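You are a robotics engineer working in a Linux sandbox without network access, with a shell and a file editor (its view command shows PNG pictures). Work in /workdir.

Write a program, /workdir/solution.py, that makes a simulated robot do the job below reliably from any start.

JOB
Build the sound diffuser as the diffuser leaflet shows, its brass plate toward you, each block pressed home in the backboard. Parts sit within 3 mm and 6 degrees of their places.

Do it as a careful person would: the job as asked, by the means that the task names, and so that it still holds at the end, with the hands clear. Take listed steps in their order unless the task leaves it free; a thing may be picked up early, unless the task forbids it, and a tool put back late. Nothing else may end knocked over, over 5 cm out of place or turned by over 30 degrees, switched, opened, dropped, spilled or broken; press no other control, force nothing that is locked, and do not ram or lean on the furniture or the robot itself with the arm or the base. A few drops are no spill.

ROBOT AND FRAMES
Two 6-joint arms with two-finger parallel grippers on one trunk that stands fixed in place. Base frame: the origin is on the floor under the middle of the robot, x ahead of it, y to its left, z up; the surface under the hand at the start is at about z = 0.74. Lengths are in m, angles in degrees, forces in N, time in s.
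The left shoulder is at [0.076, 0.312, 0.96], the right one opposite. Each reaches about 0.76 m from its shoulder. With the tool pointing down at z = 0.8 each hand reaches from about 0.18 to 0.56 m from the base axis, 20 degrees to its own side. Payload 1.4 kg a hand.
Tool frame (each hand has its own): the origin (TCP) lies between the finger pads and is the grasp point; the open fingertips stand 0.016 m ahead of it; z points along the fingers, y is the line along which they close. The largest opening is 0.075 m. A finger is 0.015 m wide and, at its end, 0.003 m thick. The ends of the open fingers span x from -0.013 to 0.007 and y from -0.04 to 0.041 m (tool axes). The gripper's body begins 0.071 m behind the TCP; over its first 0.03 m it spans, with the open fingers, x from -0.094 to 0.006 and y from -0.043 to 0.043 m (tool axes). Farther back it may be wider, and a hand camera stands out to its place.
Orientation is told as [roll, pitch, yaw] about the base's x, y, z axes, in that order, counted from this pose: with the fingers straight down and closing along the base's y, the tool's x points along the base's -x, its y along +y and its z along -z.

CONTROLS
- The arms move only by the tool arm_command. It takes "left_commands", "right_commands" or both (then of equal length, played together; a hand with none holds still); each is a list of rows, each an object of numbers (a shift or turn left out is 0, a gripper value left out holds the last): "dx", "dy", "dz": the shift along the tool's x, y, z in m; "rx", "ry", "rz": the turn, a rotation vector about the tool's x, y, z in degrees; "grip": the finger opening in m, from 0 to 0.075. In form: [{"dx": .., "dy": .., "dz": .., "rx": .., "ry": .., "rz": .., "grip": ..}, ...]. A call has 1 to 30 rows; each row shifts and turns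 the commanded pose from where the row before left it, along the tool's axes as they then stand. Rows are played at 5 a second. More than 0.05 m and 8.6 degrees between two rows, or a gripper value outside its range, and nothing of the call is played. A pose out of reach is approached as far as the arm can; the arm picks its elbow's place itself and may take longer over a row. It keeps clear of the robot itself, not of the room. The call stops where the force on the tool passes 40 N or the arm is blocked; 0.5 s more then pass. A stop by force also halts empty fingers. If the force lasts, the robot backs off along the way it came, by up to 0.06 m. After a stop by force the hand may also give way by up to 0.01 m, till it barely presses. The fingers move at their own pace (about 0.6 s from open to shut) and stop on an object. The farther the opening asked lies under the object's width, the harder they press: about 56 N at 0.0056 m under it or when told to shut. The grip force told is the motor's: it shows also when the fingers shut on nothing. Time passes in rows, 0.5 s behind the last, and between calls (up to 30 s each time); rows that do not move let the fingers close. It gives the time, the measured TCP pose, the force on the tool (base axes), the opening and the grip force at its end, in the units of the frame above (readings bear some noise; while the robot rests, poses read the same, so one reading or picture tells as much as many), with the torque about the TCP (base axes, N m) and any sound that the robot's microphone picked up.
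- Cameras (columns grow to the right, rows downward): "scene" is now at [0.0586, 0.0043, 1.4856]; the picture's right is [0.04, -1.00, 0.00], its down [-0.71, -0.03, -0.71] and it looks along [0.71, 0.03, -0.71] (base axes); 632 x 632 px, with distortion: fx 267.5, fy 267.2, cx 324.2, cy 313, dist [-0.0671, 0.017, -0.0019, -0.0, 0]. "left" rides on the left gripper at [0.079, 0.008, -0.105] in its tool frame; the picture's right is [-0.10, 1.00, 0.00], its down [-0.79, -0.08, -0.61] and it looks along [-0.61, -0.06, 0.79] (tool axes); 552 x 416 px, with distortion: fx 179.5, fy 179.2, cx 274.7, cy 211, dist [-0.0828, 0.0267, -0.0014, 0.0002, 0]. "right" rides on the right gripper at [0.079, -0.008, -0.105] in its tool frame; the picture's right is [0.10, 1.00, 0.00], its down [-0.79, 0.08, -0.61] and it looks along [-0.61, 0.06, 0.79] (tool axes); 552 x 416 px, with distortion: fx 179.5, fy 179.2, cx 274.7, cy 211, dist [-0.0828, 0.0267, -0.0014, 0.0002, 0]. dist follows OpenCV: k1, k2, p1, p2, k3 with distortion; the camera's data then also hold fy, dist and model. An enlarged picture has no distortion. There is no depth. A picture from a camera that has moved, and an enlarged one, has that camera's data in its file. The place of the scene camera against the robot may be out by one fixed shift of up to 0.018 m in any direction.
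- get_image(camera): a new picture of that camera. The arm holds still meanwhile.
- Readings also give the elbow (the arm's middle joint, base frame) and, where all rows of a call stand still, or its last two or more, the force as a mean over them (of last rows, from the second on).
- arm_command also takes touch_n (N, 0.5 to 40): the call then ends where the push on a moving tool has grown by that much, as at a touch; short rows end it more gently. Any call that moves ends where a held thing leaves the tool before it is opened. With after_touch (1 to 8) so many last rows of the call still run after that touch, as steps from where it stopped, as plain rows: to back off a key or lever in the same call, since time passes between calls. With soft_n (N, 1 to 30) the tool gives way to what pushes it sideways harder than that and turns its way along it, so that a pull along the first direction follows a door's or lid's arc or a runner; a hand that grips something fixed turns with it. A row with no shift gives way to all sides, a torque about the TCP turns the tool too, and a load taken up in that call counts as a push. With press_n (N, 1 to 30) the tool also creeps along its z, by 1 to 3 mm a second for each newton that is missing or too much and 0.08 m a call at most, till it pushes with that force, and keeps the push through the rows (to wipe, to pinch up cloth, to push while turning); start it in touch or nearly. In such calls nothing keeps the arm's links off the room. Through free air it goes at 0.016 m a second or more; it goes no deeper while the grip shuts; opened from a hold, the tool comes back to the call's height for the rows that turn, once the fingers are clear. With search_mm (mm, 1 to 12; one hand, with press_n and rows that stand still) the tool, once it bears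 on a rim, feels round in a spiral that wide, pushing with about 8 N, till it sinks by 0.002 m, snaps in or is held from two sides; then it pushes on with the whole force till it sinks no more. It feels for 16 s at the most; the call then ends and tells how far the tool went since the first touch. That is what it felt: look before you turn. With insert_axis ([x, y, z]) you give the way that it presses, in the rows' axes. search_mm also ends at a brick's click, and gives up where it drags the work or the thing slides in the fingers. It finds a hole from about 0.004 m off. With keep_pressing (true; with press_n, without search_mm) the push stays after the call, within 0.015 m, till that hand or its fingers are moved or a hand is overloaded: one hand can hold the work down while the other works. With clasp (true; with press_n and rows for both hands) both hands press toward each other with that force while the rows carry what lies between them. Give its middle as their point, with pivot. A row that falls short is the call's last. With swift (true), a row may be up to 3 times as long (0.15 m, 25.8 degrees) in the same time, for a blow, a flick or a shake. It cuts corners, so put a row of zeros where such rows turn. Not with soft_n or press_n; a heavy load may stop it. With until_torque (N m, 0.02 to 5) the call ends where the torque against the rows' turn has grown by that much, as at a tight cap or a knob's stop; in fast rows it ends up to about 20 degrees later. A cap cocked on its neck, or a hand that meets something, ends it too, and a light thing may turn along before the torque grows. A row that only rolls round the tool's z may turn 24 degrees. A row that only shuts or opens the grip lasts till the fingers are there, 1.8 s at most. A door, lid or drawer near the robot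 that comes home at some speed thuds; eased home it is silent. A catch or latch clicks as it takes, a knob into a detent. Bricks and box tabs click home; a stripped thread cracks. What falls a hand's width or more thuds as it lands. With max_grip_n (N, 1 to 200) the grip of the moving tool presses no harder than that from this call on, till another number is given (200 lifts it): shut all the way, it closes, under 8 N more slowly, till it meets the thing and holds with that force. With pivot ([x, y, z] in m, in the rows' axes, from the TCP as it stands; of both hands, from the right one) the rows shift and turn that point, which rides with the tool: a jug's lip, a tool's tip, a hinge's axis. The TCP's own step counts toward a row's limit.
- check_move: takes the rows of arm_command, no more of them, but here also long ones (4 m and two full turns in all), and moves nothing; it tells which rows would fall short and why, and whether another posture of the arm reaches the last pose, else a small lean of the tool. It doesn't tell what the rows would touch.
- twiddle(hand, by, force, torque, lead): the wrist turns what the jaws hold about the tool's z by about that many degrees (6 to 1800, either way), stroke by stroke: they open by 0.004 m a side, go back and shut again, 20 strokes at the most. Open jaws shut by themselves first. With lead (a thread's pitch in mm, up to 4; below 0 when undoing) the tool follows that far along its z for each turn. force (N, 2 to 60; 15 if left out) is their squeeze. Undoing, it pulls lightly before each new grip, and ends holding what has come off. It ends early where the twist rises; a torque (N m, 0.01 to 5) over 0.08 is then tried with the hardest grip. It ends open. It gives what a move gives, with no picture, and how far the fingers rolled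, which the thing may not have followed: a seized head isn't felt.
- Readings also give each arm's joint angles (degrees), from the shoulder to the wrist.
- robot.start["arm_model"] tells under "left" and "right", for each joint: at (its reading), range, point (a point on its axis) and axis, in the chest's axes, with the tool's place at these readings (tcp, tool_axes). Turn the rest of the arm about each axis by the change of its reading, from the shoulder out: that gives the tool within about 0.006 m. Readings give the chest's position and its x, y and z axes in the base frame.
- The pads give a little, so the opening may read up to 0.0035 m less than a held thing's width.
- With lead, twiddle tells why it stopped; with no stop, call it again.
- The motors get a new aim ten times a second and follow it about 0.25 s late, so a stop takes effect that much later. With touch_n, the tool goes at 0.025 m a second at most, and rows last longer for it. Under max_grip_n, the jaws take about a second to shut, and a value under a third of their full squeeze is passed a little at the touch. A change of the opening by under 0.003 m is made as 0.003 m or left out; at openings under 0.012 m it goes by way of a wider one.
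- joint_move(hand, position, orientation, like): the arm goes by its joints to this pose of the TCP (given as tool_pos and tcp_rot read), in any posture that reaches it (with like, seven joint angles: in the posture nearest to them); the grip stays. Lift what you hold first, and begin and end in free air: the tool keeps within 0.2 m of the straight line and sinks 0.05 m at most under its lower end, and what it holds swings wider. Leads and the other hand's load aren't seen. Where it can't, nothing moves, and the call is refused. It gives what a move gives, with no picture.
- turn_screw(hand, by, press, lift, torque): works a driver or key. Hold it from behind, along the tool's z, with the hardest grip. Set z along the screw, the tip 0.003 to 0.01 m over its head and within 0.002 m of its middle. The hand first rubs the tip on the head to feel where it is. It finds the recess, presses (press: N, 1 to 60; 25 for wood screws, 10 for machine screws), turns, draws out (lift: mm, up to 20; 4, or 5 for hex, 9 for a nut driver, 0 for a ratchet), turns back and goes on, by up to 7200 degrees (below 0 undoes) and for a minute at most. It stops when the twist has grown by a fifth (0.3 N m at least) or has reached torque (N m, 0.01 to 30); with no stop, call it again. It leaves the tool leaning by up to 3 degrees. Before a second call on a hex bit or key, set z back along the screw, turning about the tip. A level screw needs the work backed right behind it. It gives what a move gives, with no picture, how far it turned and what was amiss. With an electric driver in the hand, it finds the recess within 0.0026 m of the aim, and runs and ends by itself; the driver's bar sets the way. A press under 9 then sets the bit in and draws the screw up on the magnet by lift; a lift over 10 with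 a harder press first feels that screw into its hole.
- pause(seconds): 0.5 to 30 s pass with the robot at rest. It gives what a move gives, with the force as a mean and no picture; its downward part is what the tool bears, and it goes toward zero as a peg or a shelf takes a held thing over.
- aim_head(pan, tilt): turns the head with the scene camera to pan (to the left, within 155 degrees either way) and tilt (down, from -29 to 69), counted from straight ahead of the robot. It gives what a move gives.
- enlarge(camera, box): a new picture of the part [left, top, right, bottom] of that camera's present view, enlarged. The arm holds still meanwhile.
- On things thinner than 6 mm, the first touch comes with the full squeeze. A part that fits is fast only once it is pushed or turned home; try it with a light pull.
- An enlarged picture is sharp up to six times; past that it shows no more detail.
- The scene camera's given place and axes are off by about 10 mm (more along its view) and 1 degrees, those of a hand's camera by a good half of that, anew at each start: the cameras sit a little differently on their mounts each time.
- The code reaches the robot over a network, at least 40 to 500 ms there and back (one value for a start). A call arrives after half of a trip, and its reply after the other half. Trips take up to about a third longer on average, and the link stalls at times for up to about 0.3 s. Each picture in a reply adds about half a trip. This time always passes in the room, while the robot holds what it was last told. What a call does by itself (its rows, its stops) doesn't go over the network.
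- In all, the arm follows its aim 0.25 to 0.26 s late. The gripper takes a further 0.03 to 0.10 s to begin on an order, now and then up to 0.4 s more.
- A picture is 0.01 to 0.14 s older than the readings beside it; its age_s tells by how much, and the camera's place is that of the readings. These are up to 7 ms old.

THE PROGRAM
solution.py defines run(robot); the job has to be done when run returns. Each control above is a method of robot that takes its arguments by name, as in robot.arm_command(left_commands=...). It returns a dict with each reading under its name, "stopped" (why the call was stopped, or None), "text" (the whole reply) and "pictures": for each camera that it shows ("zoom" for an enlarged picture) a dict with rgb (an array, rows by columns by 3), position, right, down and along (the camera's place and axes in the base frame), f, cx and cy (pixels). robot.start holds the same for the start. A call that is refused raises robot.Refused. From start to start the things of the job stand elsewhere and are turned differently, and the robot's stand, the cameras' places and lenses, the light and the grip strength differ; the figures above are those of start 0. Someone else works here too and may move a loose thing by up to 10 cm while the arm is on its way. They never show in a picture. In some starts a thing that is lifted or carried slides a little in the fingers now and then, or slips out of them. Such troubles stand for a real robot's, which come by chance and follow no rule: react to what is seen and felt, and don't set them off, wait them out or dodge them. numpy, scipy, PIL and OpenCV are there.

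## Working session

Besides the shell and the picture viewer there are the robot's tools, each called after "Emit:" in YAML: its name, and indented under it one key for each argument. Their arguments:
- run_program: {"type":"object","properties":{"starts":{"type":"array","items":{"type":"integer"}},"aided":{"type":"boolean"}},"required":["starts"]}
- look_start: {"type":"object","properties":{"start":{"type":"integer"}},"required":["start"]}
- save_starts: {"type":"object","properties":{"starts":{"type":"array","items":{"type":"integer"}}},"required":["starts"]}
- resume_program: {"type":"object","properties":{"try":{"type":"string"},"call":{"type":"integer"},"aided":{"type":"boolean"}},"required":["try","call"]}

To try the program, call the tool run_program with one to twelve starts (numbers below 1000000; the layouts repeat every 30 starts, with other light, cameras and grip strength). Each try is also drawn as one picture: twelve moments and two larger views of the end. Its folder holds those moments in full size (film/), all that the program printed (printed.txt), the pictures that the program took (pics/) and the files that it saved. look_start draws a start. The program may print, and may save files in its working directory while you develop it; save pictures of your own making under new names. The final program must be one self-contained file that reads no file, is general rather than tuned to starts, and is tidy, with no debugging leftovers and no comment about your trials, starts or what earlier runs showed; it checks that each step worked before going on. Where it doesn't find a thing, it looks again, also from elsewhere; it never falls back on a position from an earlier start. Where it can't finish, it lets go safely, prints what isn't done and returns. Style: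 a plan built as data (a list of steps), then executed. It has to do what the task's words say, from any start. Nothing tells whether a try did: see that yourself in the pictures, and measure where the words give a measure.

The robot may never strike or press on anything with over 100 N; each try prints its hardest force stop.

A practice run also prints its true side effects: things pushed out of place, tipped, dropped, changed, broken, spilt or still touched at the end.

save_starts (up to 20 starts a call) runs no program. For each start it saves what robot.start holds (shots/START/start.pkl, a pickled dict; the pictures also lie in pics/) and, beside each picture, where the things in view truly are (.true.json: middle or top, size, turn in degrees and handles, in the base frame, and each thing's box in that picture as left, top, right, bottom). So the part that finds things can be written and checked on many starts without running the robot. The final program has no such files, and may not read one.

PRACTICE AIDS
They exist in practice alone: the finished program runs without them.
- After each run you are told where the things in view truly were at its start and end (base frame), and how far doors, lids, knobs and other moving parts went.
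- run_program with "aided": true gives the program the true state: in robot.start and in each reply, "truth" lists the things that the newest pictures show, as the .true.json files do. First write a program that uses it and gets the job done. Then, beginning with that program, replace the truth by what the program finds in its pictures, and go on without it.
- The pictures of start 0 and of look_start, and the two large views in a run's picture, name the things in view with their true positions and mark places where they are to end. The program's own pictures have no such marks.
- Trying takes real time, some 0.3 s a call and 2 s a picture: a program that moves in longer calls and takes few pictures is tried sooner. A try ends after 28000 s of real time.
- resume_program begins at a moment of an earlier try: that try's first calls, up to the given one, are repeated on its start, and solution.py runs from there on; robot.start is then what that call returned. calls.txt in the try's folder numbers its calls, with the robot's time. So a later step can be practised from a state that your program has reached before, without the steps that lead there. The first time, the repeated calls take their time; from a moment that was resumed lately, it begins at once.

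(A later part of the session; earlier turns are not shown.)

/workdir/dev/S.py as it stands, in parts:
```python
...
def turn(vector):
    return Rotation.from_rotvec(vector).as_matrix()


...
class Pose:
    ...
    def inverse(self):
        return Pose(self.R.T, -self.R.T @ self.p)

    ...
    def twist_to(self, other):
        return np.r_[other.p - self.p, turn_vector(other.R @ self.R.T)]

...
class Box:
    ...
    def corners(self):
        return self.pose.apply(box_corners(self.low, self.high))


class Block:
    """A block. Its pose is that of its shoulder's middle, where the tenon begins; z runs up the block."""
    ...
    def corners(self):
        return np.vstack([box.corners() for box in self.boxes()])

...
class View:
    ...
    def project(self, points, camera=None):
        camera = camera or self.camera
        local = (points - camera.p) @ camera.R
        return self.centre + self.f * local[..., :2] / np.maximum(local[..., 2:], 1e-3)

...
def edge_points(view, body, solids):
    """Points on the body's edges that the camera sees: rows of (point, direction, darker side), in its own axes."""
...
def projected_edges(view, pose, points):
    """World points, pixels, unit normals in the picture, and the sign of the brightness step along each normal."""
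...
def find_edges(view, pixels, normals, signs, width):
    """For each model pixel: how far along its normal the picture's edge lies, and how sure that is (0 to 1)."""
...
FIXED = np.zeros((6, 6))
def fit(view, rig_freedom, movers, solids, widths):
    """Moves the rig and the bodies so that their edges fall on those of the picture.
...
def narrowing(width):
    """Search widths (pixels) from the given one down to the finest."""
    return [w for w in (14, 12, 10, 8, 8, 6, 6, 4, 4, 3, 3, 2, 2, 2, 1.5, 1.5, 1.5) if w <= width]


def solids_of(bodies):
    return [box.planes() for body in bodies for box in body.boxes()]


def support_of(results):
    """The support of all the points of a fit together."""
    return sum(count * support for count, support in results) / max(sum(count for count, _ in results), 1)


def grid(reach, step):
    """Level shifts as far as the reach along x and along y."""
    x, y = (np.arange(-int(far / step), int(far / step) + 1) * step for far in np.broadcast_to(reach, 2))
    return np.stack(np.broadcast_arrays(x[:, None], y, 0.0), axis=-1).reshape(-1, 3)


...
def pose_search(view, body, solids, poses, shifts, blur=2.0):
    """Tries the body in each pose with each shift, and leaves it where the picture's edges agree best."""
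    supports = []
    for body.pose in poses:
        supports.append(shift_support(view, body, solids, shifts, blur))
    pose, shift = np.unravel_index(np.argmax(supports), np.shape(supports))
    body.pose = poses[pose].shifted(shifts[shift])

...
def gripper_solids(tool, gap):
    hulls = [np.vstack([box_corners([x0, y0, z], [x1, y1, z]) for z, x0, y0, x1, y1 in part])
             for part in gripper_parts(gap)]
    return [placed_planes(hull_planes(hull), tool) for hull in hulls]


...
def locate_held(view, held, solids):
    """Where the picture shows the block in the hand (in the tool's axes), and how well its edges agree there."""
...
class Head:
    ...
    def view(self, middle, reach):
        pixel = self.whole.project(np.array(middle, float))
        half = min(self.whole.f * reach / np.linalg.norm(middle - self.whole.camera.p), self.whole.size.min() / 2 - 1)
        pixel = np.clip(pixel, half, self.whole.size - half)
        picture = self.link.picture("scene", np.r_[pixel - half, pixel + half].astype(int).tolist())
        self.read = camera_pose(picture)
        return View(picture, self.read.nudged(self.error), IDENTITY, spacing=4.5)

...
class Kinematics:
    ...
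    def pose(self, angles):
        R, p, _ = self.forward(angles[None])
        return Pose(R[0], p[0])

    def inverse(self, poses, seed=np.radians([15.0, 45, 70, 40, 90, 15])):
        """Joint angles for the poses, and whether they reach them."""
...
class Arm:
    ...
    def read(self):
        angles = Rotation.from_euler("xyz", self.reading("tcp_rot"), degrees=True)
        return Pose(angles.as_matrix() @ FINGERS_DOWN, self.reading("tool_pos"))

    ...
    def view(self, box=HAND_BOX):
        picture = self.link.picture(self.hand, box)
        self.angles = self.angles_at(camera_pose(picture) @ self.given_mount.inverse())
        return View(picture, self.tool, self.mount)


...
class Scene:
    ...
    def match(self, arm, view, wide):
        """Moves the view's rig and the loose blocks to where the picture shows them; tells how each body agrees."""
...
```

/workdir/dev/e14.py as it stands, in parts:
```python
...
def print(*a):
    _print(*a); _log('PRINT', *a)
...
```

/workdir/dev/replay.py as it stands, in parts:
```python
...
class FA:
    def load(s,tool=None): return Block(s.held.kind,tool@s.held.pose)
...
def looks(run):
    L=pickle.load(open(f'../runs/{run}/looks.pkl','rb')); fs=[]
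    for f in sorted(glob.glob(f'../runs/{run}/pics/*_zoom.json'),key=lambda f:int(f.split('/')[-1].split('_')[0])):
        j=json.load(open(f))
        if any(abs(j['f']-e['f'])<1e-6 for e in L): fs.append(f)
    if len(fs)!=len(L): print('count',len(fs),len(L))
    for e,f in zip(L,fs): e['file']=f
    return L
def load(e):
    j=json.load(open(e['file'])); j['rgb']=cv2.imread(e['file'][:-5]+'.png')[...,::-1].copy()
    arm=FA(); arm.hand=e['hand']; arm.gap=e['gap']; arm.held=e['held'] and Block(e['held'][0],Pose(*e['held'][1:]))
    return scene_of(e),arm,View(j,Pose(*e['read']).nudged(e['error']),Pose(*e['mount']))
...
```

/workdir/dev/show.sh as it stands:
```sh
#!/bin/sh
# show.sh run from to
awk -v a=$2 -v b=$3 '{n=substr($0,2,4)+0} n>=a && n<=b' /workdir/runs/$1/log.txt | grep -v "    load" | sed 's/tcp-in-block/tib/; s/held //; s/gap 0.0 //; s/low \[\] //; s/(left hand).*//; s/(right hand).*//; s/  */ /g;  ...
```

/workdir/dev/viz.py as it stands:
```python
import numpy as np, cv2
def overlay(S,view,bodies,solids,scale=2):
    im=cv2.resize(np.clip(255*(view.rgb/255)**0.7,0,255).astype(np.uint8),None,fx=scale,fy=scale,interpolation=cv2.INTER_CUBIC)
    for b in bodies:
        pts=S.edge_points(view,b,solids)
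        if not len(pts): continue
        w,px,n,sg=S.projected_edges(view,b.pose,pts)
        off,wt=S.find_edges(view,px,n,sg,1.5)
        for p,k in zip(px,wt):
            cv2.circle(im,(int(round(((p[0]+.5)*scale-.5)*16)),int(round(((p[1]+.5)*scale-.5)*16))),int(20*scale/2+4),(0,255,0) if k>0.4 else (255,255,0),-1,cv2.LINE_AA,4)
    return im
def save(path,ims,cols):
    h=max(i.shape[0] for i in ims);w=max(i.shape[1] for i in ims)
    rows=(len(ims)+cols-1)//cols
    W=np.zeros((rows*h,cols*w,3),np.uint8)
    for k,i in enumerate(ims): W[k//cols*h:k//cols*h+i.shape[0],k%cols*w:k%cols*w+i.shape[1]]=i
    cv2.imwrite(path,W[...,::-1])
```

```bash
cd /workdir/dev; cat replay.py; export OMP_NUM_THREADS=1 OPENBLAS_NUM_THREADS=1; python3 replay.py 029_start21:85 029_start21:87 029_start21:92 029_start21:123
```

```text
from S import *
import S,json,sys,glob,pickle,time
from viz import overlay,save
np.set_printoptions(precision=2,suppress=True,linewidth=200)
class FA:
    def load(s,tool=None): return Block(s.held.kind,tool@s.held.pose)
def scene_of(e):
    sc=Scene.__new__(Scene); sc.design=e['design']; sc.board=Board(Pose(*e['board']),e['design']); sc.board.seated=dict(e['seated']); sc.tray=Tray(Pose(*e['tray']))
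    sc.loose=[Block(k,Pose(R,p)) for k,R,p in e['loose']]; sc.leaflet=Box(upright(*e['leaflet'],0),np.array([0,-.1,-.02]),np.array([.1,.3,.25])); sc.arms=[]; sc.reference=e['reference']; return sc
def looks(run):
    L=pickle.load(open(f'../runs/{run}/looks.pkl','rb')); fs=[]
    for f in sorted(glob.glob(f'../runs/{run}/pics/*_zoom.json'),key=lambda f:int(f.split('/')[-1].split('_')[0])):
        j=json.load(open(f))
        if any(abs(j['f']-e['f'])<1e-6 for e in L): fs.append(f)
    if len(fs)!=len(L): print('count',len(fs),len(L))
    for e,f in zip(L,fs): e['file']=f
    return L
def load(e):
    j=json.load(open(e['file'])); j['rgb']=cv2.imread(e['file'][:-5]+'.png')[...,::-1].copy()
    arm=FA(); arm.hand=e['hand']; arm.gap=e['gap']; arm.held=e['held'] and Block(e['held'][0],Pose(*e['held'][1:]))
    return scene_of(e),arm,View(j,Pose(*e['read']).nudged(e['error']),Pose(*e['mount']))
if __name__=='__main__':
    ims=[]
    for a in sys.argv[1:]:
        run,n=a.split(':'); e=next(e for e in looks(run) if e['n']==int(n))
        for wide in (False,True):
            sc,arm,v=load(e)
            try: r=sc.match(arm,v,wide); print(a,wide,round(support_of(list(r.values())),2),[(b.name,c,round(s,2)) for b,(c,s) in r.items() if c>5],Pose(*e['read']).twist_to(v.rig)*[1e3,1e3,1e3,57,57,57])
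            except Trouble as t: print(t)
            if not wide: ims.append(overlay(S,v,[sc.board]+sc.loose,solids_of([sc.board]+sc.loose)+gripper_solids(v.rig,arm.gap),1))
    save('../pics/m.png',ims,2)
029_start21:85 False 0.85 [('backboard', 213, 0.83), ('tall block', 42, 0.84), ('tall block', 26, 0.88), ('medium block', 48, 0.94), ('medium block', 17, 0.89)] [-12.59 -14.26   0.44  -0.64   0.71   3.33]
029_start21:85 True 0.85 [('backboard', 213, 0.83), ('tall block', 42, 0.84), ('tall block', 26, 0.88), ('medium block', 48, 0.94), ('medium block', 17, 0.89)] [-12.59 -14.26   0.44  -0.64   0.71   3.33]
029_start21:87 False 0.84 [('backboard', 217, 0.82), ('tall block', 41, 0.83), ('tall block', 27, 0.85), ('medium block', 49, 0.92), ('medium block', 13, 0.91)] [-12.59 -14.21   0.3   -0.64   0.67   3.34]
029_start21:87 True 0.84 [('backboard', 217, 0.82), ('tall block', 41, 0.83), ('tall block', 27, 0.85), ('medium block', 49, 0.92), ('medium block', 13, 0.91)] [-12.58 -14.21   0.29  -0.64   0.67   3.35]
029_start21:92 False 0.85 [('backboard', 238, 0.82), ('tall block', 36, 0.82), ('tall block', 30, 0.87), ('medium block', 51, 0.94), ('medium block', 22, 0.88)] [-13.83 -12.18   1.09  -0.63   0.47   3.5 ]
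029_start21:92 True 0.85 [('backboard', 238, 0.82), ('tall block', 36, 0.82), ('tall block', 30, 0.87), ('medium block', 51, 0.94), ('medium block', 22, 0.88)] [-13.83 -12.18   1.09  -0.63   0.47   3.5 ]
029_start21:123 False 0.86 [('backboard', 221, 0.85), ('tall block', 38, 0.82), ('tall block', 31, 0.86), ('medium block', 50, 0.94), ('medium block', 11, 0.87)] [-14.06 -12.15   0.74  -0.3    0.57   3.58]
029_start21:123 True 0.86 [('backboard', 221, 0.85), ('tall block', 38, 0.82), ('tall block', 31, 0.86), ('medium block', 50, 0.94), ('medium block', 11, 0.87)] [-14.05 -12.15   0.72  -0.3    0.55   3.59]
```

```bash
cd /workdir/dev; cat viz.py; cat > h2.py <<'E'
from replay import *
ims=[]
for a in sys.argv[1:]:
    run,n=a.split(':'); e=next(e for e in looks(run) if e['n']==int(n))
    sc,arm,v=load(e); sc.match(arm,v,False)
    around=solids_of([sc.board]+sc.loose)+gripper_solids(v.rig,arm.gap)
    b0=arm.load(v.rig); pose,sup=locate_held(v,arm.held,around); b1=Block(arm.held.kind,v.rig@pose)
    print(a,sup,arm.held.pose.inverse().p*1e3,pose.inverse().p*1e3,np.degrees(arm.held.pose.twist_to(pose)[3:]))
    for b in (b0,b1):
        im=np.clip(v.rgb,0,255).astype(np.uint8); px=v.project(b.corners()); lo=np.clip(px.min(0)-25,0,None).astype(int); hi=(px.max(0)+25).astype(int)
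        c=px.mean(0).astype(int); lo=np.clip(c-[90,80],0,None); hi=lo+[180,160]
        k=3; crop=cv2.resize(im[lo[1]:hi[1],lo[0]:hi[0]],None,fx=k,fy=k,interpolation=cv2.INTER_CUBIC)
        pts=edge_points(v,b,around+solids_of([b])); _,pix,nn,sg=projected_edges(v,b.pose,pts); off,w=find_edges(v,pix,nn,sg,1.5)
        for p,ww in zip(pix,w): cv2.circle(crop,tuple(((p-lo+.5)*k-.5).round().astype(int).tolist()),2,(0,255,0) if ww>.5 else (255,0,0),-1)
        full=np.zeros((480,540,3),np.uint8); full[:crop.shape[0],:crop.shape[1]]=crop; ims.append(full); print(len(pts),w.mean())
cv2.imwrite('../pics/m.png',np.vstack([np.hstack(ims[i:i+2]) for i in range(0,len(ims),2)])[...,::-1])
E
export OMP_NUM_THREADS=1 OPENBLAS_NUM_THREADS=1; python3 h2.py 029_start21:87 029_start21:92
```

```text
import numpy as np, cv2
def overlay(S,view,bodies,solids,scale=2):
    im=cv2.resize(np.clip(255*(view.rgb/255)**0.7,0,255).astype(np.uint8),None,fx=scale,fy=scale,interpolation=cv2.INTER_CUBIC)
    for b in bodies:
        pts=S.edge_points(view,b,solids)
        if not len(pts): continue
        w,px,n,sg=S.projected_edges(view,b.pose,pts)
        off,wt=S.find_edges(view,px,n,sg,1.5)
        for p,k in zip(px,wt):
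            cv2.circle(im,(int(round(((p[0]+.5)*scale-.5)*16)),int(round(((p[1]+.5)*scale-.5)*16))),int(20*scale/2+4),(0,255,0) if k>0.4 else (255,255,0),-1,cv2.LINE_AA,4)
    return im
def save(path,ims,cols):
    h=max(i.shape[0] for i in ims);w=max(i.shape[1] for i in ims)
    rows=(len(ims)+cols-1)//cols
    W=np.zeros((rows*h,cols*w,3),np.uint8)
    for k,i in enumerate(ims): W[k//cols*h:k//cols*h+i.shape[0],k%cols*w:k%cols*w+i.shape[1]]=i
    cv2.imwrite(path,W[...,::-1])
029_start21:87 0.911633329806362 [-2.65 -0.01 23.87] [-0.14  0.14 21.39] [ 0.04 -3.99  0.04]
37 0.8613864178924924
38 0.9117421853144599
029_start21:92 0.9147662217885326 [-0.9   0.11 22.21] [-0.59  0.14 21.86] [ 0.02 -0.46  0.03]
38 0.9004547252405064
38 0.9264130929217113
```

View /workdir/pics/m.png

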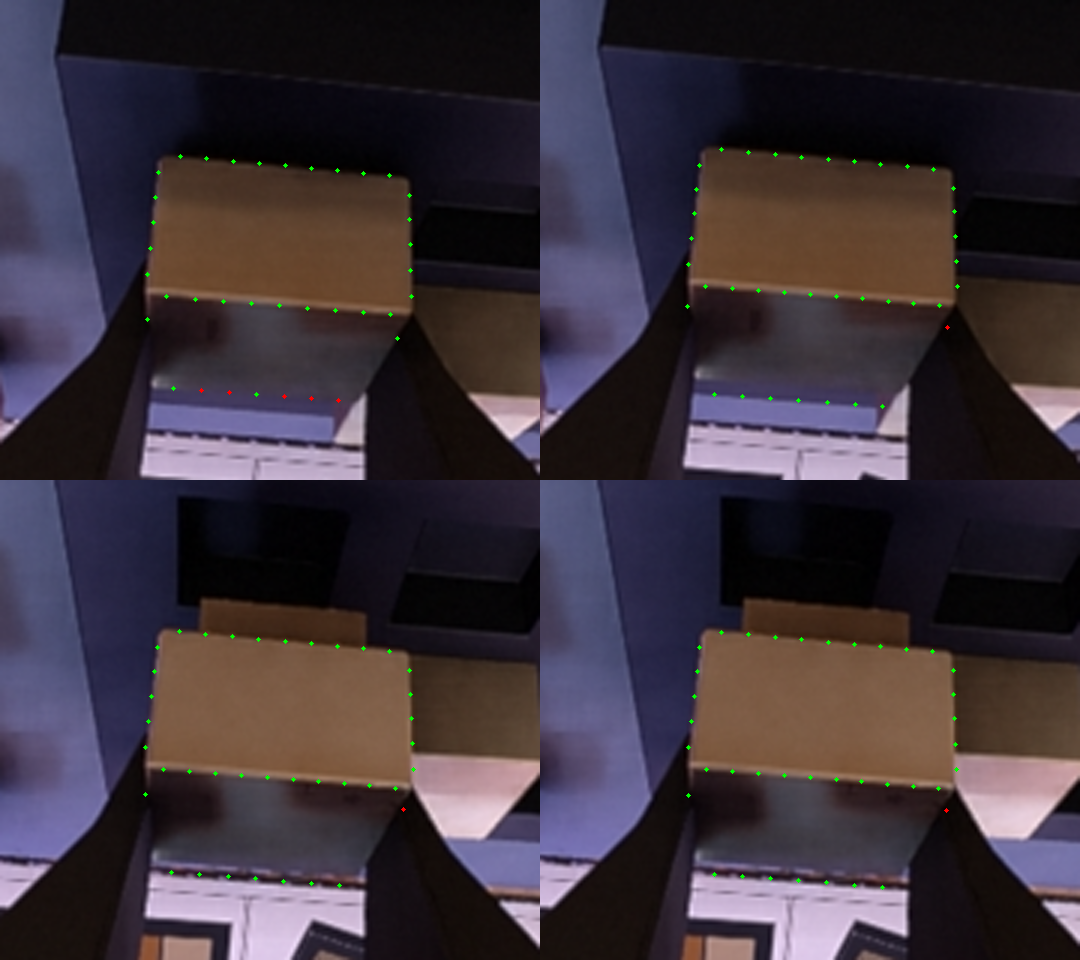

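```bash
cd /workdir/dev; cat > h3.py <<'E'
# cache views of held looks (after match) for fast experiments
from replay import *
import os
out=[]
for run in sys.argv[2:]:
    L=looks(run); carry=None; prev=None
    log=open(f'../runs/{run}/log.txt').read().split('\n')
    picks=[int(l[1:5]) for l in log if ' grip 0.0 ' in l]
    for e in L:
        if not e['held']: continue
        k=max(p for p in picks if p<e['n'])
        sc,arm,v=load(e)
        try: sc.match(arm,v,False)
        except Trouble: pass
        out.append(dict(run=run,pick=k,e=e,rig=(v.rig.R,v.rig.p)))
pickle.dump(out,open(sys.argv[1],'wb')); print(len(out))
E
export OMP_NUM_THREADS=1 OPENBLAS_NUM_THREADS=1
python3 h3.py held_a.pkl 029_start20 029_start21 029_start23 > /dev/null & python3 h3.py held_b.pkl 029_start24 029_start25 029_start26; wait
cat > h4.py <<'E'
from replay import *
from itertools import groupby
D=pickle.load(open('held_a.pkl','rb'))+pickle.load(open('held_b.pkl','rb'))
for (run,pick),g in groupby(D,key=lambda d:(d['run'],d['pick'])):
    g=list(g); H=[Pose(*d['e']['held'][1:]) for d in g]
    sw=[np.degrees(H[0].twist_to(h)[4]) for h in H[1:]]; sh=[np.linalg.norm(h.inverse().p-H[0].inverse().p)*1e3 for h in H[1:]]
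    if max(np.abs(sw+[0]))>1.5 or max(sh+[0])>2.5: print(run[-2:],pick,g[0]['e']['held'][0][0],' '.join(f'{a:.1f}/{b:.1f}' for a,b in list(zip(sw,sh))[:9]))
print(len(set((d['run'],d['pick']) for d in D)))
E
python3 h4.py
```

```text
247
20 140 m -0.6/3.1 0.2/3.0 0.7/3.2 -0.2/3.1 0.2/2.9
20 191 m 1.3/0.3 -0.1/2.6 -1.3/4.6 0.9/0.6 1.1/0.4 1.1/0.3
21 78 s 1.1/0.4 1.1/0.6 1.1/1.0 -2.8/4.5 -1.8/3.4 -2.2/3.9 -2.2/3.9 -2.2/3.9 -2.2/3.8
23 85 s 1.2/0.1 1.2/0.3 1.5/0.3
24 94 s 0.5/2.7 0.7/2.7
24 311 e -0.8/2.4 -1.0/2.8 -1.0/2.8 -0.9/2.7 -0.8/2.9 -1.1/3.3 -0.7/3.0 -0.6/3.3 -0.7/3.2
25 159 m -0.6/3.9 -0.8/4.0
25 283 e -0.8/1.8 -1.0/2.0 -1.0/2.1 -1.2/2.4 -1.1/2.6
25 306 e 0.0/1.8 0.2/1.9 0.2/1.7 0.4/1.8 0.3/2.3 -0.9/3.0 -1.0/3.3 -0.9/4.0
25 336 e 0.2/0.6 0.3/1.0 0.2/1.1 -0.5/0.8 -0.3/3.9 -0.2/4.1 -0.3/4.1 0.2/4.0
26 123 m 1.2/0.9 1.1/0.8 1.9/1.8
26 189 t 0.5/3.0 0.7/3.3 0.8/3.4 0.8/3.4 0.5/3.1
26 236 t 1.1/4.3 1.1/4.4 1.2/4.3 1.2/4.4 1.1/4.4 1.1/4.3 1.1/4.3 1.1/4.4 1.0/4.3
26 271 e -0.9/1.5 -0.9/1.5 -0.7/1.4 -0.7/1.6 -0.9/1.7 4.8/1.4 7.0/0.3 12.0/0.7 11.0/1.0
26 313 e 0.5/1.5 0.3/2.0 -0.6/2.9 -0.2/2.7 0.2/2.4 0.2/2.5 -0.4/3.0 -1.0/3.6
84
```

```bash
cd /workdir; dev/show.sh 029_start26 271 306 200 | sed 's/err \[[^]]*\] \[[^]]*\]//'
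```

```text
[271 410.3] grip 0.0 0.0395 53.2 F [-0.6 -0.8 2.1]
[271 410.3] lower
[272 411.6] move left 1 to [604.7 227.8 867.7] miss [-1. 0.5 -1.9] F [-1. 0.8 -1.8] gap 0.0395 off [48.4 174.1 2.1] rot [0.1 -0.1 2. ] tib [-5.9 -0. 91.7]
[273 415.2] move left 5 to [557.5 -29.9 939.4] miss [-2.5 -1.3 -1.8] F [-2.6 3.1 -1.7] gap 0.0395 off [-2.7 -1.3 73.9] rot [0. 0.1 -0.6] tib [-5.9 -0. 91.7]
[274 415.2] look left 0.2s sup 0.91 n 176  off [-1.3 0.4 71.9] rot [0.8 -0.5 -0.7] tib [-5. 0.1 92.9]
[275 417.2] move left 1 to [557.9 -28.5 919.9] miss [0.7 -0.3 2.7] F [0.1 0. -0.6] gap 0.0395 off [0.5 0.9 57.7] rot [-0. -0.2 -0.1] tib [-5. 0.1 92.9]
[276 417.2] look left 0.2s sup 0.91 n 212  off [-0.7 -1.1 59.1] rot [0.1 0. -0.1] tib [-5. 0.1 92.9]
[277 419.3] move left 1 to [557.9 -28.5 906.9] miss [1. -1.4 0.5] F [3.1 -2.7 -0.4] gap 0.0395 off [0.8 -0.4 42.5] rot [-0.1 -0.2 0.1] tib [-5. 0.1 92.9]
[278 419.3] look left 0.2s sup 0.87 n 290  off [0.7 -0.7 41.2] rot [0. 0. -0.2] tib [-5.3 0.2 93. ]
[279 421.7] move left 1 to [557.7 -29.7 895. ] miss [-0.4 -2. 0.2] F [-0.1 -0.4 -0.4] gap 0.0395 off [-1. -2.2 30.2] rot [-0.1 0.1 -0.1] tib [-5.3 0.2 93. ]
[280 421.7] look left 0.2s sup 0.86 n 314  off [0.4 -0.8 29.5] rot [-0.1 0.1 -0.2] tib [-5.1 0. 93.1]
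[281 423.6] move left 1 to [557.8 -29.8 882.1] miss [0.3 -1.1 2.5] F [0.3 0. 0. ] gap 0.0395 off [-0.3 -1.5 19.5] rot [-0.3 0. -0. ] tib [-5.1 0. 93.1]
[282 423.6] look left 0.3s sup 0.85 n 337  off [0.1 -1.2 20.7] rot [-0.3 -0.1 -0.1] tib [-4.9 0. 93.1]
[283 425.8] move left 1 to [557.2 -29.8 869.1] miss [1. -0.3 1.5] F [-0.8 -0.3 -0.2] gap 0.0395 off [0. -0.7 5.5] rot [-0.2 -0.2 0.1] tib [-4.9 0. 93.1]
[284 425.8] LOAD 0.72 tib change [0.2 0.3 -2.1] [0.2 5.7 -0.1]
[284 425.8] look left 0.3s sup 0.84 n 348  off [-8.9 -1.2 8.6] rot [-0.4 5.6 -0. ] tib [-4.7 0.3 91. ]
[285 428.6] move left 1 to [558.7 -30. 891. ] miss [0.9 1.2 -1.3] F [0. -0.2 -1.8] gap 0.0395 off [-8. -0.1 26.7] rot [-0.5 5.5 0.1] tib [-4.7 0.3 91. ]
[286 430.1] move left 1 to [557.4 -29.5 880. ] miss [-4.9 -1.6 -1.9] F [1.4 -2.2 0.3] gap 0.0395 off [-8.1 -1. 15. ] rot [0.4 1.2 -0.5] tib [-4.7 0.3 91. ]
[287 430.1] look left 0.2s sup 0.83 n 311  off [-9.9 -0.5 11.1] rot [0.3 3.8 -0.6] tib [-5.9 0.3 91.5]
[288 432.1] move left 1 to [553.7 -30.6 891.7] miss [2.3 -0.6 1. ] F [-1.2 0.4 -2.9] gap 0.0395 off [-6.6 -1.8 29. ] rot [-0.1 3.1 -0.5] tib [-5.9 0.3 91.5]
[289 433.5] move left 1 to [556.2 -29.6 880.5] miss [-2.1 0.1 -4.2] F [1.6 -2.3 -1.3] gap 0.0395 off [-4.5 -0. 12.7] rot [-0.1 0.7 -0.3] tib [-5.9 0.3 91.5]
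[290 433.5] LOAD 0.71 tib change [-0.3 -0.2 0.9] [0.4 5. -0.6]
[290 433.5] look left 0.2s sup 0.83 n 303  off [-11.3 -0.5 13. ] rot [-0.8 5.6 -0.2] tib [-6.2 0.1 92.4]
[291 435.5] move left 1 to [555. -29. 892.6] miss [1.4 -0.7 0.3] F [-0.1 1.7 -2.3] gap 0.0395 off [-8.8 -1.4 28.2] rot [-1. 5. -0.] tib [-6.2 0.1 92.4]
[292 437.0] move left 1 to [556. -29.8 881.4] miss [0.5 -0.2 3.7] F [1.8 -2.1 -0.8] gap 0.0395 off [-1.1 -0.8 20.7] rot [-0.4 0.2 -0. ] tib [-6.2 0.1 92.4]
[293 437.0] LOAD 0.67 tib change [-0.6 -0.2 -0.2] [-0. -1. -0.]
[293 437.0] look left 0.2s sup 0.81 n 287  off [2.8 -0.7 23.3] rot [-0.3 -1.1 -0. ] tib [-6.8 -0.1 92.2]
[294 439.1] move left 1 to [557.6 -30.1 905.1] miss [1.3 -0.8 1.4] F [-0.5 0.6 -1.3] gap 0.0395 off [4.6 -1.8 42.5] rot [-0.5 -1.5 -0. ] tib [-6.8 -0.1 92.2]
[295 441.2] move left 1 to [556.2 -30. 894.2] miss [-0.5 0.5 -1.5] F [-1.9 2. -0.3] gap 0.0395 off [-1.1 1.3 28.5] rot [0.5 0.1 0.1] tib [-6.8 -0.1 92.2]
[296 441.2] LOAD 0.86 tib change [-1.4 -0. 2.2] [-0.6 -7.1 0.7]
[296 441.2] look left 0.2s sup 0.84 n 290  off [12.8 3.2 31.1] rot [1.5 -7.3 -0. ] tib [-8.2 -0.1 94.4]
[297 443.5] move left 1 to [556.1 -29.2 905.5] miss [0.9 -0.2 -1.3] F [-0.4 0.3 -2.3] gap 0.0395 off [14. 2.9 39.7] rot [1.5 -7.4 0.1] tib [-8.2 -0.1 94.4]
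[298 445.5] move left 1 to [554.7 -30. 896.4] miss [-1.3 0.3 0.7] F [-2.1 2.8 -1.5] gap 0.0395 off [-1. 0.8 30.8] rot [0.3 -0.5 0.1] tib [-8.2 -0.1 94.4]
[299 445.5] LOAD 0.82 tib change [3. 0.3 -1.5] [-0.3 -4.4 0.3]
[299 445.5] look left 0.2s sup 0.85 n 306  off [0.6 -1.8 34.7] rot [0.8 -4.9 -0.2] tib [-5.2 0.1 92.9]
[300 447.8] move left 1 to [557.7 -29.7 881.9] miss [0.2 0.6 2.4] F [-2.9 2.7 -1.4] gap 0.0395 off [0.6 0.7 19.5] rot [0.1 -0.5 0.3] tib [-5.2 0.1 92.9]
[301 447.8] look left 0.2s sup 0.85 n 336  off [0.7 0.6 20.8] rot [-0. -0.6 0.2] tib [-4.9 0.1 93.1]
[302 450.4] move left 1 to [557.2 -29.8 869.1] miss [0.3 -0.5 2.9] F [-0.5 0.2 0.4] gap 0.0395 off [-0.1 -0.9 7. ] rot [-0.2 -0.6 0.2] tib [-4.9 0.1 93.1]
[303 450.4] LOAD 0.77 tib change [-2.5 0.2 1.7] [-0.3 5.5 0.3]
[303 450.4] look left 0.2s sup 0.84 n 346  off [-6.6 0.3 6.5] rot [0.2 5.1 0.1] tib [-7.4 0.2 94.8]
[303 450.4] press
[304 454.7] !! arm_command ['heard: snap'] 
[304 454.7] push 4 [0.4 -0.3 -4. ] F [-1.8 1.7 6.2] T [-2.1 -3.2 -1.3] off [-9.2 -0.7 -4.4] rot [0.2 5.7 0.2] tib [-7.4 0.2 94.8]
[305 455.8] push 1 [0. 0. 0.] F [-2.8 2.2 0.8] T [-1.5 -3.5 -2.1] off [-8.3 -1. -2.4] rot [0.2 5.4 0.2] tib [-7.4 0.2 94.8]
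[306 456.9] grip 0.052 0.0525 0.1 F [0.3 0.1 0.6]
[306 456.9] choose ('extra tall', (1, 1)) 0.3s left ('e', 531, 225, 762, 6) yaw 6 slant 35 z [0.57, 0.06, -0.82] tib [-5. 0. 90.] open 0.052 cost 2.2 near None
[306 456.9] pick
```

```bash
cd /workdir/dev; sed -i 's/c=px.mean(0).astype(int); lo=np.clip(c-\[90,80\],0,None); hi=lo+\[180,160\]/c=px.mean(0).astype(int); lo=np.clip(c-[135,120],0,None); hi=lo+[270,240]/; s/k=3; crop/k=2; crop/' h2.py; export OMP_NUM_THREADS=1 OPENBLAS_NUM_THREADS=1; python3 h2.py 029_start26:284 029_start26:290
```

```text
Traceback (most recent call last):
  File "/workdir/dev/h2.py", line 5, in <module>
    sc,arm,v=load(e); sc.match(arm,v,False)
                      ~~~~~~~~^^^^^^^^^^^^^
  File "/workdir/dev/S.py", line 1410, in match
    raise Trouble(f"the {arm.hand} hand's picture does not show the things where they were")
S.Trouble: the left hand's picture does not show the things where they were
```

View /workdir/pics/m.png

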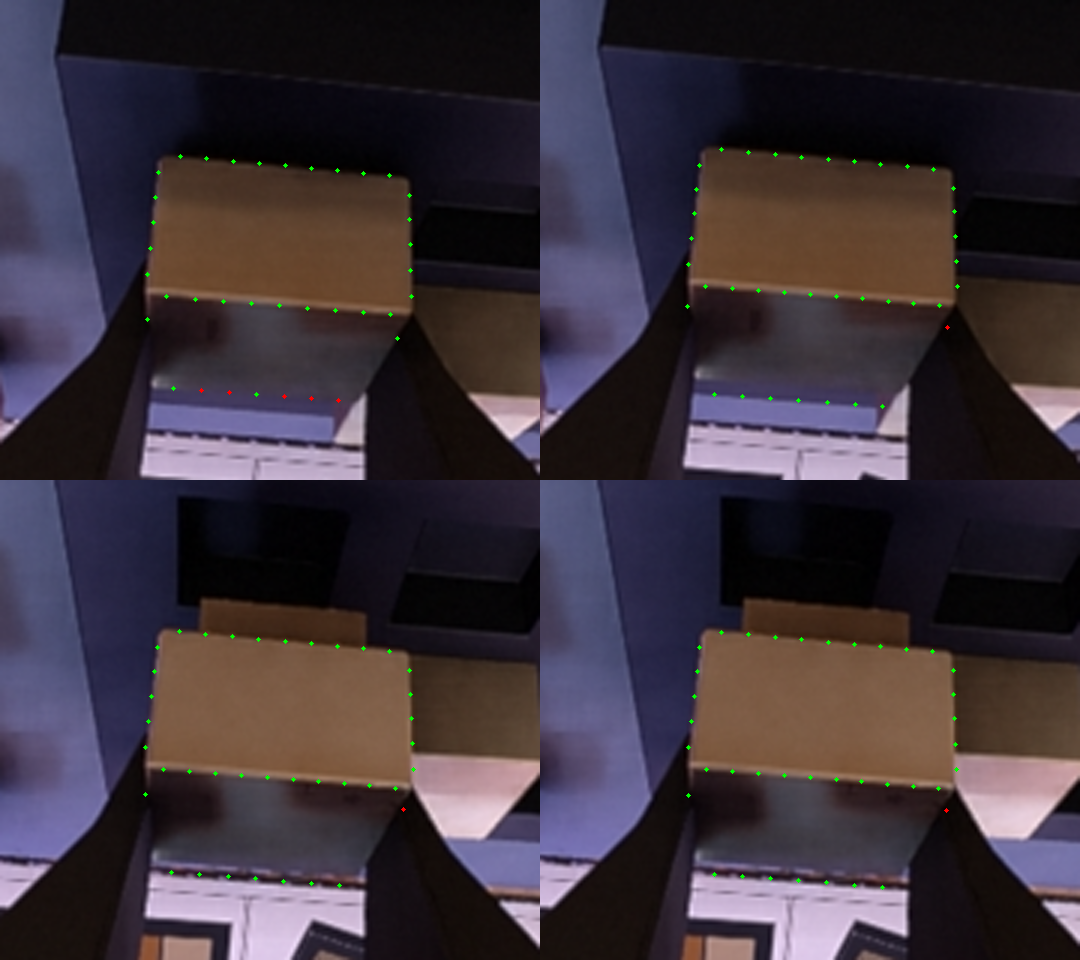

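```bash
cd /workdir/dev; export OMP_NUM_THREADS=1 OPENBLAS_NUM_THREADS=1; python3 - <<'E'
from replay import *
for s in (20,21,23,24,25,26):
    run=f'029_start{s}'; L=looks(run); print(run,len(L),sorted(set((e['hand'],round(e['f'],3)) for e in L)))
L=looks('029_start26')
for e in L:
    if e['n'] in (20,22,282,284):
        j=json.load(open(e['file'])); print(e['n'],e['file'],np.round(j['position'],3),(Pose(*e['read'])@Pose(*e['mount'])).p.round(3), j['f'],e['f'])
E
```

```text
029_start20 127 [('left', 281.4), ('right', 281.4)]
029_start21 123 [('left', 281.4), ('right', 281.4)]
029_start23 106 [('left', 281.4), ('right', 281.4)]
029_start24 115 [('left', 281.4), ('right', 281.4)]
029_start25 112 [('left', 281.4), ('right', 281.4)]
029_start26 116 [('left', 281.4), ('right', 281.4)]
20 ../runs/029_start26/pics/024_zoom.json [0.48 0.15 0.94] [0.49 0.15 0.94] 281.4 281.4
22 ../runs/029_start26/pics/026_zoom.json [0.48 0.15 0.85] [0.48 0.15 0.85] 281.4 281.4
282 ../runs/029_start26/pics/322_zoom.json [ 0.42 -0.04  0.91] [ 0.43 -0.04  0.91] 281.4 281.4
284 ../runs/029_start26/pics/324_zoom.json [ 0.42 -0.04  0.9 ] [ 0.43 -0.04  0.9 ] 281.4 281.4
```

```bash
cd /workdir/dev; ls -la ../runs/029_start26/pics/32[0-9]_*; ls ../runs/029_start26/pics | wc -l; python3 - <<'E'
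from replay import *
L=looks('029_start26')
for e in L:
    if e['n'] in (282,284,290):
        j=json.load(open(e['file'])); print(e['n'],e['file'],np.round(np.array(j['position'])*1e3,1),((Pose(*e['read'])@Pose(*e['mount'])).p*1e3).round(1), e['error']*1e3, e['seated'], len(e['loose']))
E
```

```text
-rw-r--r-- 1 agent agent    197 Jan  1  1970 ../runs/029_start26/pics/320_zoom.json
-rw-r--r-- 1 agent agent 294844 Jan  1  1970 ../runs/029_start26/pics/320_zoom.png
-rw-r--r-- 1 agent agent    200 Jan  1  1970 ../runs/029_start26/pics/322_zoom.json
-rw-r--r-- 1 agent agent 293650 Jan  1  1970 ../runs/029_start26/pics/322_zoom.png
-rw-r--r-- 1 agent agent    200 Jan  1  1970 ../runs/029_start26/pics/324_zoom.json
-rw-r--r-- 1 agent agent 290962 Jan  1  1970 ../runs/029_start26/pics/324_zoom.png
-rw-r--r-- 1 agent agent    198 Jan  1  1970 ../runs/029_start26/pics/327_zoom.json
-rw-r--r-- 1 agent agent 291971 Jan  1  1970 ../runs/029_start26/pics/327_zoom.png
252
282 ../runs/029_start26/pics/322_zoom.json [420.4 -39.1 912.9] [427.1 -39.4 913.3] [ 8.15 -0.96  0.17  4.73 -1.26  2.43] {(0, 1): 'short', (1, 3): 'short', (2, 0): 'short', (2, 4): 'short', (0, 3): 'medium', (1, 0): 'medium', (2, 2): 'medium', (0, 0): 'tall', (0, 4): 'tall', (2, 1): 'tall', (2, 3): 'tall'} 2
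284 ../runs/029_start26/pics/324_zoom.json [420.3 -39.1 898.4] [427.  -39.4 898.8] [ 8.49 -0.68  0.39  3.8  -1.53  2.67] {(0, 1): 'short', (1, 3): 'short', (2, 0): 'short', (2, 4): 'short', (0, 3): 'medium', (1, 0): 'medium', (2, 2): 'medium', (0, 0): 'tall', (0, 4): 'tall', (2, 1): 'tall', (2, 3): 'tall'} 2
290 ../runs/029_start26/pics/330_zoom.json [415.8 -37.4 891.7] [422.4 -37.7 893. ] [ 7.94 -2.02 -2.29  3.48  3.49  2.66] {(0, 1): 'short', (1, 3): 'short', (2, 0): 'short', (2, 4): 'short', (0, 3): 'medium', (1, 0): 'medium', (2, 2): 'medium', (0, 0): 'tall', (0, 4): 'tall', (2, 1): 'tall', (2, 3): 'tall'} 2
```

View /workdir/runs/029_start26/pics/324_zoom.png

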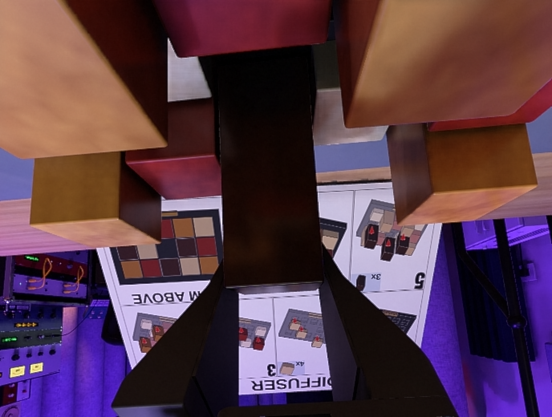

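```bash
cd /workdir/dev; export OMP_NUM_THREADS=1 OPENBLAS_NUM_THREADS=1; cat ../runs/029_start26/pics/324_zoom.json; echo; python3 - <<'E'
from replay import *
L=looks('029_start26')
for e in L:
    if e['n'] in (282,284,290):
        sc,arm,v=load(e); print(e['centre'],v.centre,v.size,e['gap'])
        try: r=sc.match(arm,v,False); print(support_of(list(r.values())))
        except Trouble as t: print(t)
E
```

```text
{"position": [0.4203, -0.0391, 0.8984], "right": [0.0461, 0.9988, -0.0136], "down": [0.1043, 0.0087, 0.9945], "along": [0.9935, -0.0473, -0.1037], "f": 281.4, "cx": 275.6, "cy": 276.7, "age_s": 0.086}
[275.6 276.7] [275.6 276.7] [552 417] 0.0395
the left hand's picture does not show the things where they were
[275.6 276.7] [275.6 276.7] [552 417] 0.0395
the left hand's picture does not show the things where they were
[275.6 276.7] [275.6 276.7] [552 417] 0.0395
the left hand's picture does not show the things where they were
```

```bash
cd /workdir/dev; sed -i "s/View(j,Pose(\*e\['read'\]).nudged(e\['error'\]),/View(j,Pose(*e['rig']),/" replay.py; export OMP_NUM_THREADS=1 OPENBLAS_NUM_THREADS=1; python3 h2.py 029_start26:284 029_start26:290; python3 h3.py held_a.pkl 029_start20 029_start21 029_start23 > /dev/null & python3 h3.py held_b.pkl 029_start24 029_start25 029_start26; wait
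```

```text
029_start26:284 0.7235371573506613 [-4.9   0.02 93.1 ] [-4.72  0.32 90.99] [ 0.18  5.7  -0.08]
76 0.7824229965873807
67 0.7179031654049555
029_start26:290 0.7063518862125514 [-5.91  0.26 91.49] [-6.19  0.06 92.4 ] [ 0.37  5.01 -0.61]
72 0.5989300819446903
62 0.719634021183208
247
```

View /workdir/pics/m.png

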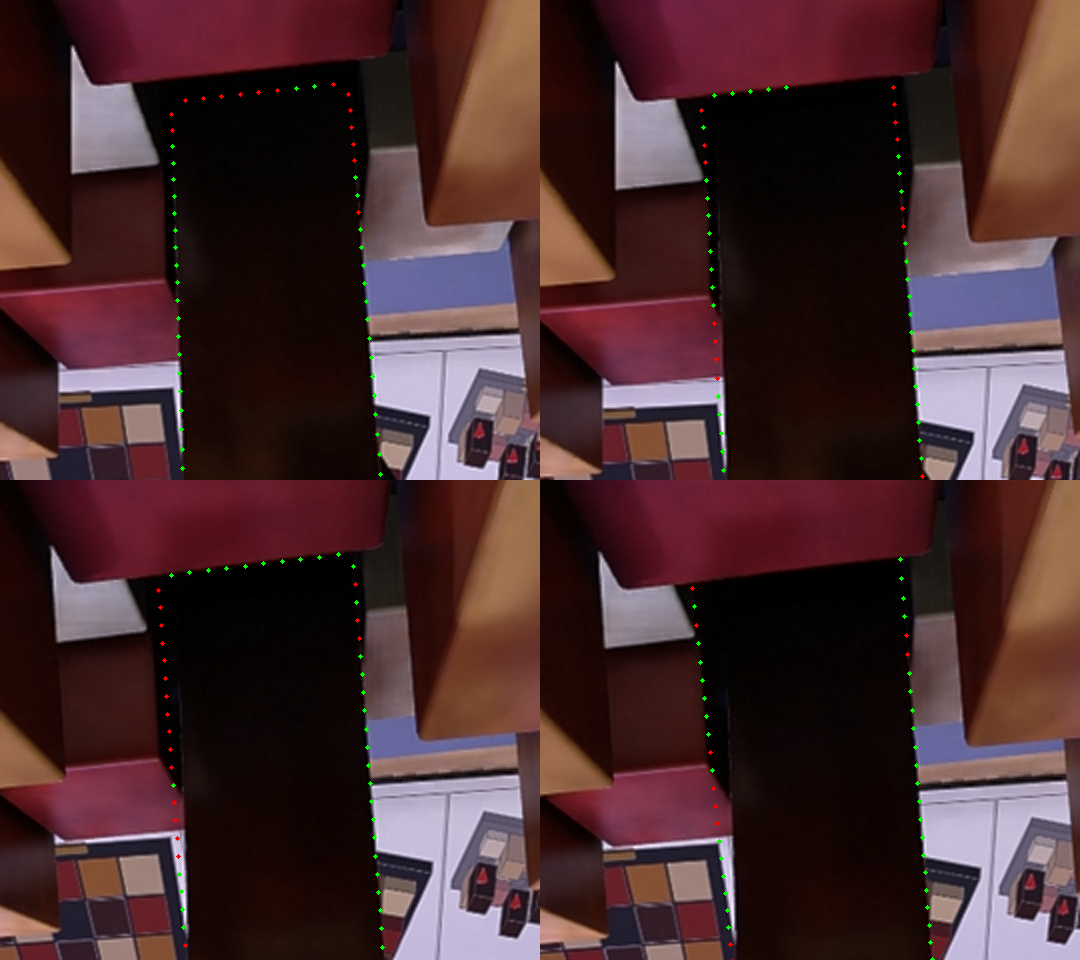

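```bash
cd /workdir/dev; cat > h5.py <<'E'
from replay import *
from itertools import groupby
def freedom(tool, block, slide, swing):
    turns = tool.R * np.radians([0.7, swing, 0.7])
    return np.block([[tool.R * [slide, 0.001, slide], np.cross(turns.T, block.pose.p - tool.p).T],[np.zeros((3, 3)), turns]])
def cands(view, held, solids, specs):
    tool=view.rig; res=[]
    for slide,swing,width,search in specs:
        block=Block(held.kind, tool @ held.pose)
        if search:
            swings = [tool @ Pose(turn(np.radians(s) * Y), np.zeros(3)) @ held.pose for s in range(-28, 29, 4)]
            pose_search(view, block, solids, swings, grid(0.0141, 0.002) @ tool.R.T[[0, 2, 1]], blur=2.5)
        (_, sup), = fit(view, FIXED, [(block, freedom(tool, block, slide, swing))], lambda: solids + solids_of([block]), narrowing(width))
        res.append((sup, tool.inverse()@block.pose))
    return res
SPECS=[(.001,.2,3,0),(.003,.2,10,0),(.003,3,10,0),(.003,3,4,1)]
BON=np.array([.2,.15,.03,0])
D=pickle.load(open(sys.argv[1],'rb'))
for (run,pick),g in groupby(D,key=lambda d:(d['run'],d['pick'])):
    g=list(g); H0=Pose(*g[0]['e']['held'][1:]); H=H0; row=[]; flag=False
    for d in g:
        sc,arm,v=load(d['e']); v.rig=Pose(*d['rig']); around=solids_of([sc.board]+sc.loose)+gripper_solids(v.rig,arm.gap)
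        res=cands(v,Block(arm.held.kind,H),around,SPECS); sup=np.array([r[0] for r in res]); k=(sup+BON).argmax(); H=res[k][1]
        sw=np.degrees(H0.twist_to(H)[4]); sh=(H.inverse().p-H0.inverse().p)*1e3
        flag|=abs(sw)>1.5 or np.linalg.norm(sh)>2.5 or sup[k]<.7 or k>1 or sup.max()-sup[k]>.07
        row.append(f'{k}:{sup[k]:.2f}{"+%.2f"%(sup.max()-sup[k]) if sup.max()-sup[k]>.04 else ""} {sw:.0f}/{sh[0]:.0f},{sh[2]:.0f}')
    if flag: print(run[-2:],pick,g[0]['e']['held'][0][0],' | '.join(row[:11]))
E
export OMP_NUM_THREADS=1 OPENBLAS_NUM_THREADS=1; python3 h5.py held_a.pkl > o1.txt & python3 h5.py held_b.pkl > o2.txt; wait; cat o1.txt o2.txt
```

```text
20 140 m 1:0.85 -0/-1,-3 | 0:0.90 -0/-0,-3 | 0:0.85+0.04 0/0,-3 | 0:0.92 0/-1,-3 | 0:0.89 0/-1,-3 | 0:0.85 0/-1,-3
20 191 m 0:0.85+0.08 0/0,-0 | 0:0.93 0/1,-1 | 0:0.90+0.04 0/1,-1 | 0:0.91 0/1,-1 | 0:0.91 0/0,-1 | 0:0.92 0/0,-1 | 0:0.91 1/0,-1
24 94 s 1:0.93 0/1,3 | 0:0.94 0/1,3 | 0:0.90 0/1,2
24 131 m 0:0.87+0.07 0/1,0 | 0:0.89+0.05 0/1,-0 | 0:0.90 0/1,-0 | 0:0.92 0/1,-0 | 0:0.91 1/1,-0
24 155 m 0:0.81+0.11 0/1,-0 | 0:0.94 0/1,-2 | 0:0.90 0/1,-1 | 0:0.91 1/1,-1 | 0:0.93 0/1,-1 | 0:0.92 1/1,-1 | 0:0.91 1/0,-1
24 311 e 0:0.87+0.05 -0/1,0 | 0:0.86 -0/2,0 | 0:0.86 -0/2,0 | 0:0.84 -0/2,0 | 0:0.82 -0/2,0 | 0:0.82 -0/3,-0 | 0:0.85 -0/3,-0 | 0:0.89 -0/3,-0 | 0:0.90 -0/3,-0 | 0:0.91 -0/3,-0 | 0:0.93 -1/3,-0
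25 87 s 0:0.92 0/0,-1 | 0:0.94 0/1,-1 | 0:0.95 0/1,-1 | 0:0.84+0.09 0/1,-1
25 129 m 0:0.88+0.08 0/1,-0 | 0:0.92 0/1,-1 | 0:0.89 0/2,-1 | 0:0.91 0/1,-1 | 0:0.91 1/2,-1 | 0:0.92 1/2,-1 | 0:0.93 1/2,-1
25 159 m 1:0.95 -0/0,4 | 0:0.92 -0/0,4 | 0:0.94 -0/0,4
25 306 e 0:0.89 0/2,-0 | 0:0.92 0/2,-0 | 0:0.93 0/2,-0 | 0:0.90 0/2,-0 | 0:0.90 0/2,-0 | 0:0.89 0/2,-0 | 0:0.83+0.10 0/3,-0 | 0:0.86+0.06 -0/3,-0 | 0:0.86+0.08 -0/3,-0
25 336 e 0:0.93 -0/0,-0 | 0:0.89 -0/0,-1 | 0:0.91 -0/1,-1 | 0:0.91 -0/0,-0 | 1:0.91 -0/0,4 | 0:0.93 -0/-0,4 | 0:0.90 -0/-0,4 | 0:0.87 -0/0,4 | 0:0.88 -0/0,4
26 123 m 0:0.86+0.09 0/1,1 | 0:0.87+0.07 0/1,1 | 0:0.80+0.13 0/1,0 | 0:0.88+0.07 0/1,0
26 143 m 0:0.87+0.08 0/1,-0 | 0:0.88+0.04 0/1,-1 | 0:0.92 0/1,-1 | 0:0.92 0/1,-0
26 189 t 0:0.91 0/1,2 | 0:0.90 0/1,3 | 0:0.92 0/0,3 | 0:0.92 0/0,3 | 0:0.93 0/0,3 | 0:0.93 0/0,3
26 236 t 1:0.82+0.06 0/1,4 | 0:0.84+0.06 0/1,4 | 0:0.85+0.05 0/1,4 | 0:0.87 0/1,4 | 0:0.88 1/1,4 | 0:0.90 1/1,4 | 0:0.91 1/1,4 | 0:0.89 1/0,4 | 0:0.89 1/0,4 | 0:0.92 1/0,4
26 313 e 0:0.91 0/2,1 | 0:0.89 0/2,0 | 0:0.89 0/2,0 | 0:0.91 0/2,0 | 0:0.90 0/2,0 | 0:0.92 0/2,0 | 0:0.87 0/3,0 | 0:0.80+0.07 0/3,1 | 0:0.81+0.09 0/3,1
```

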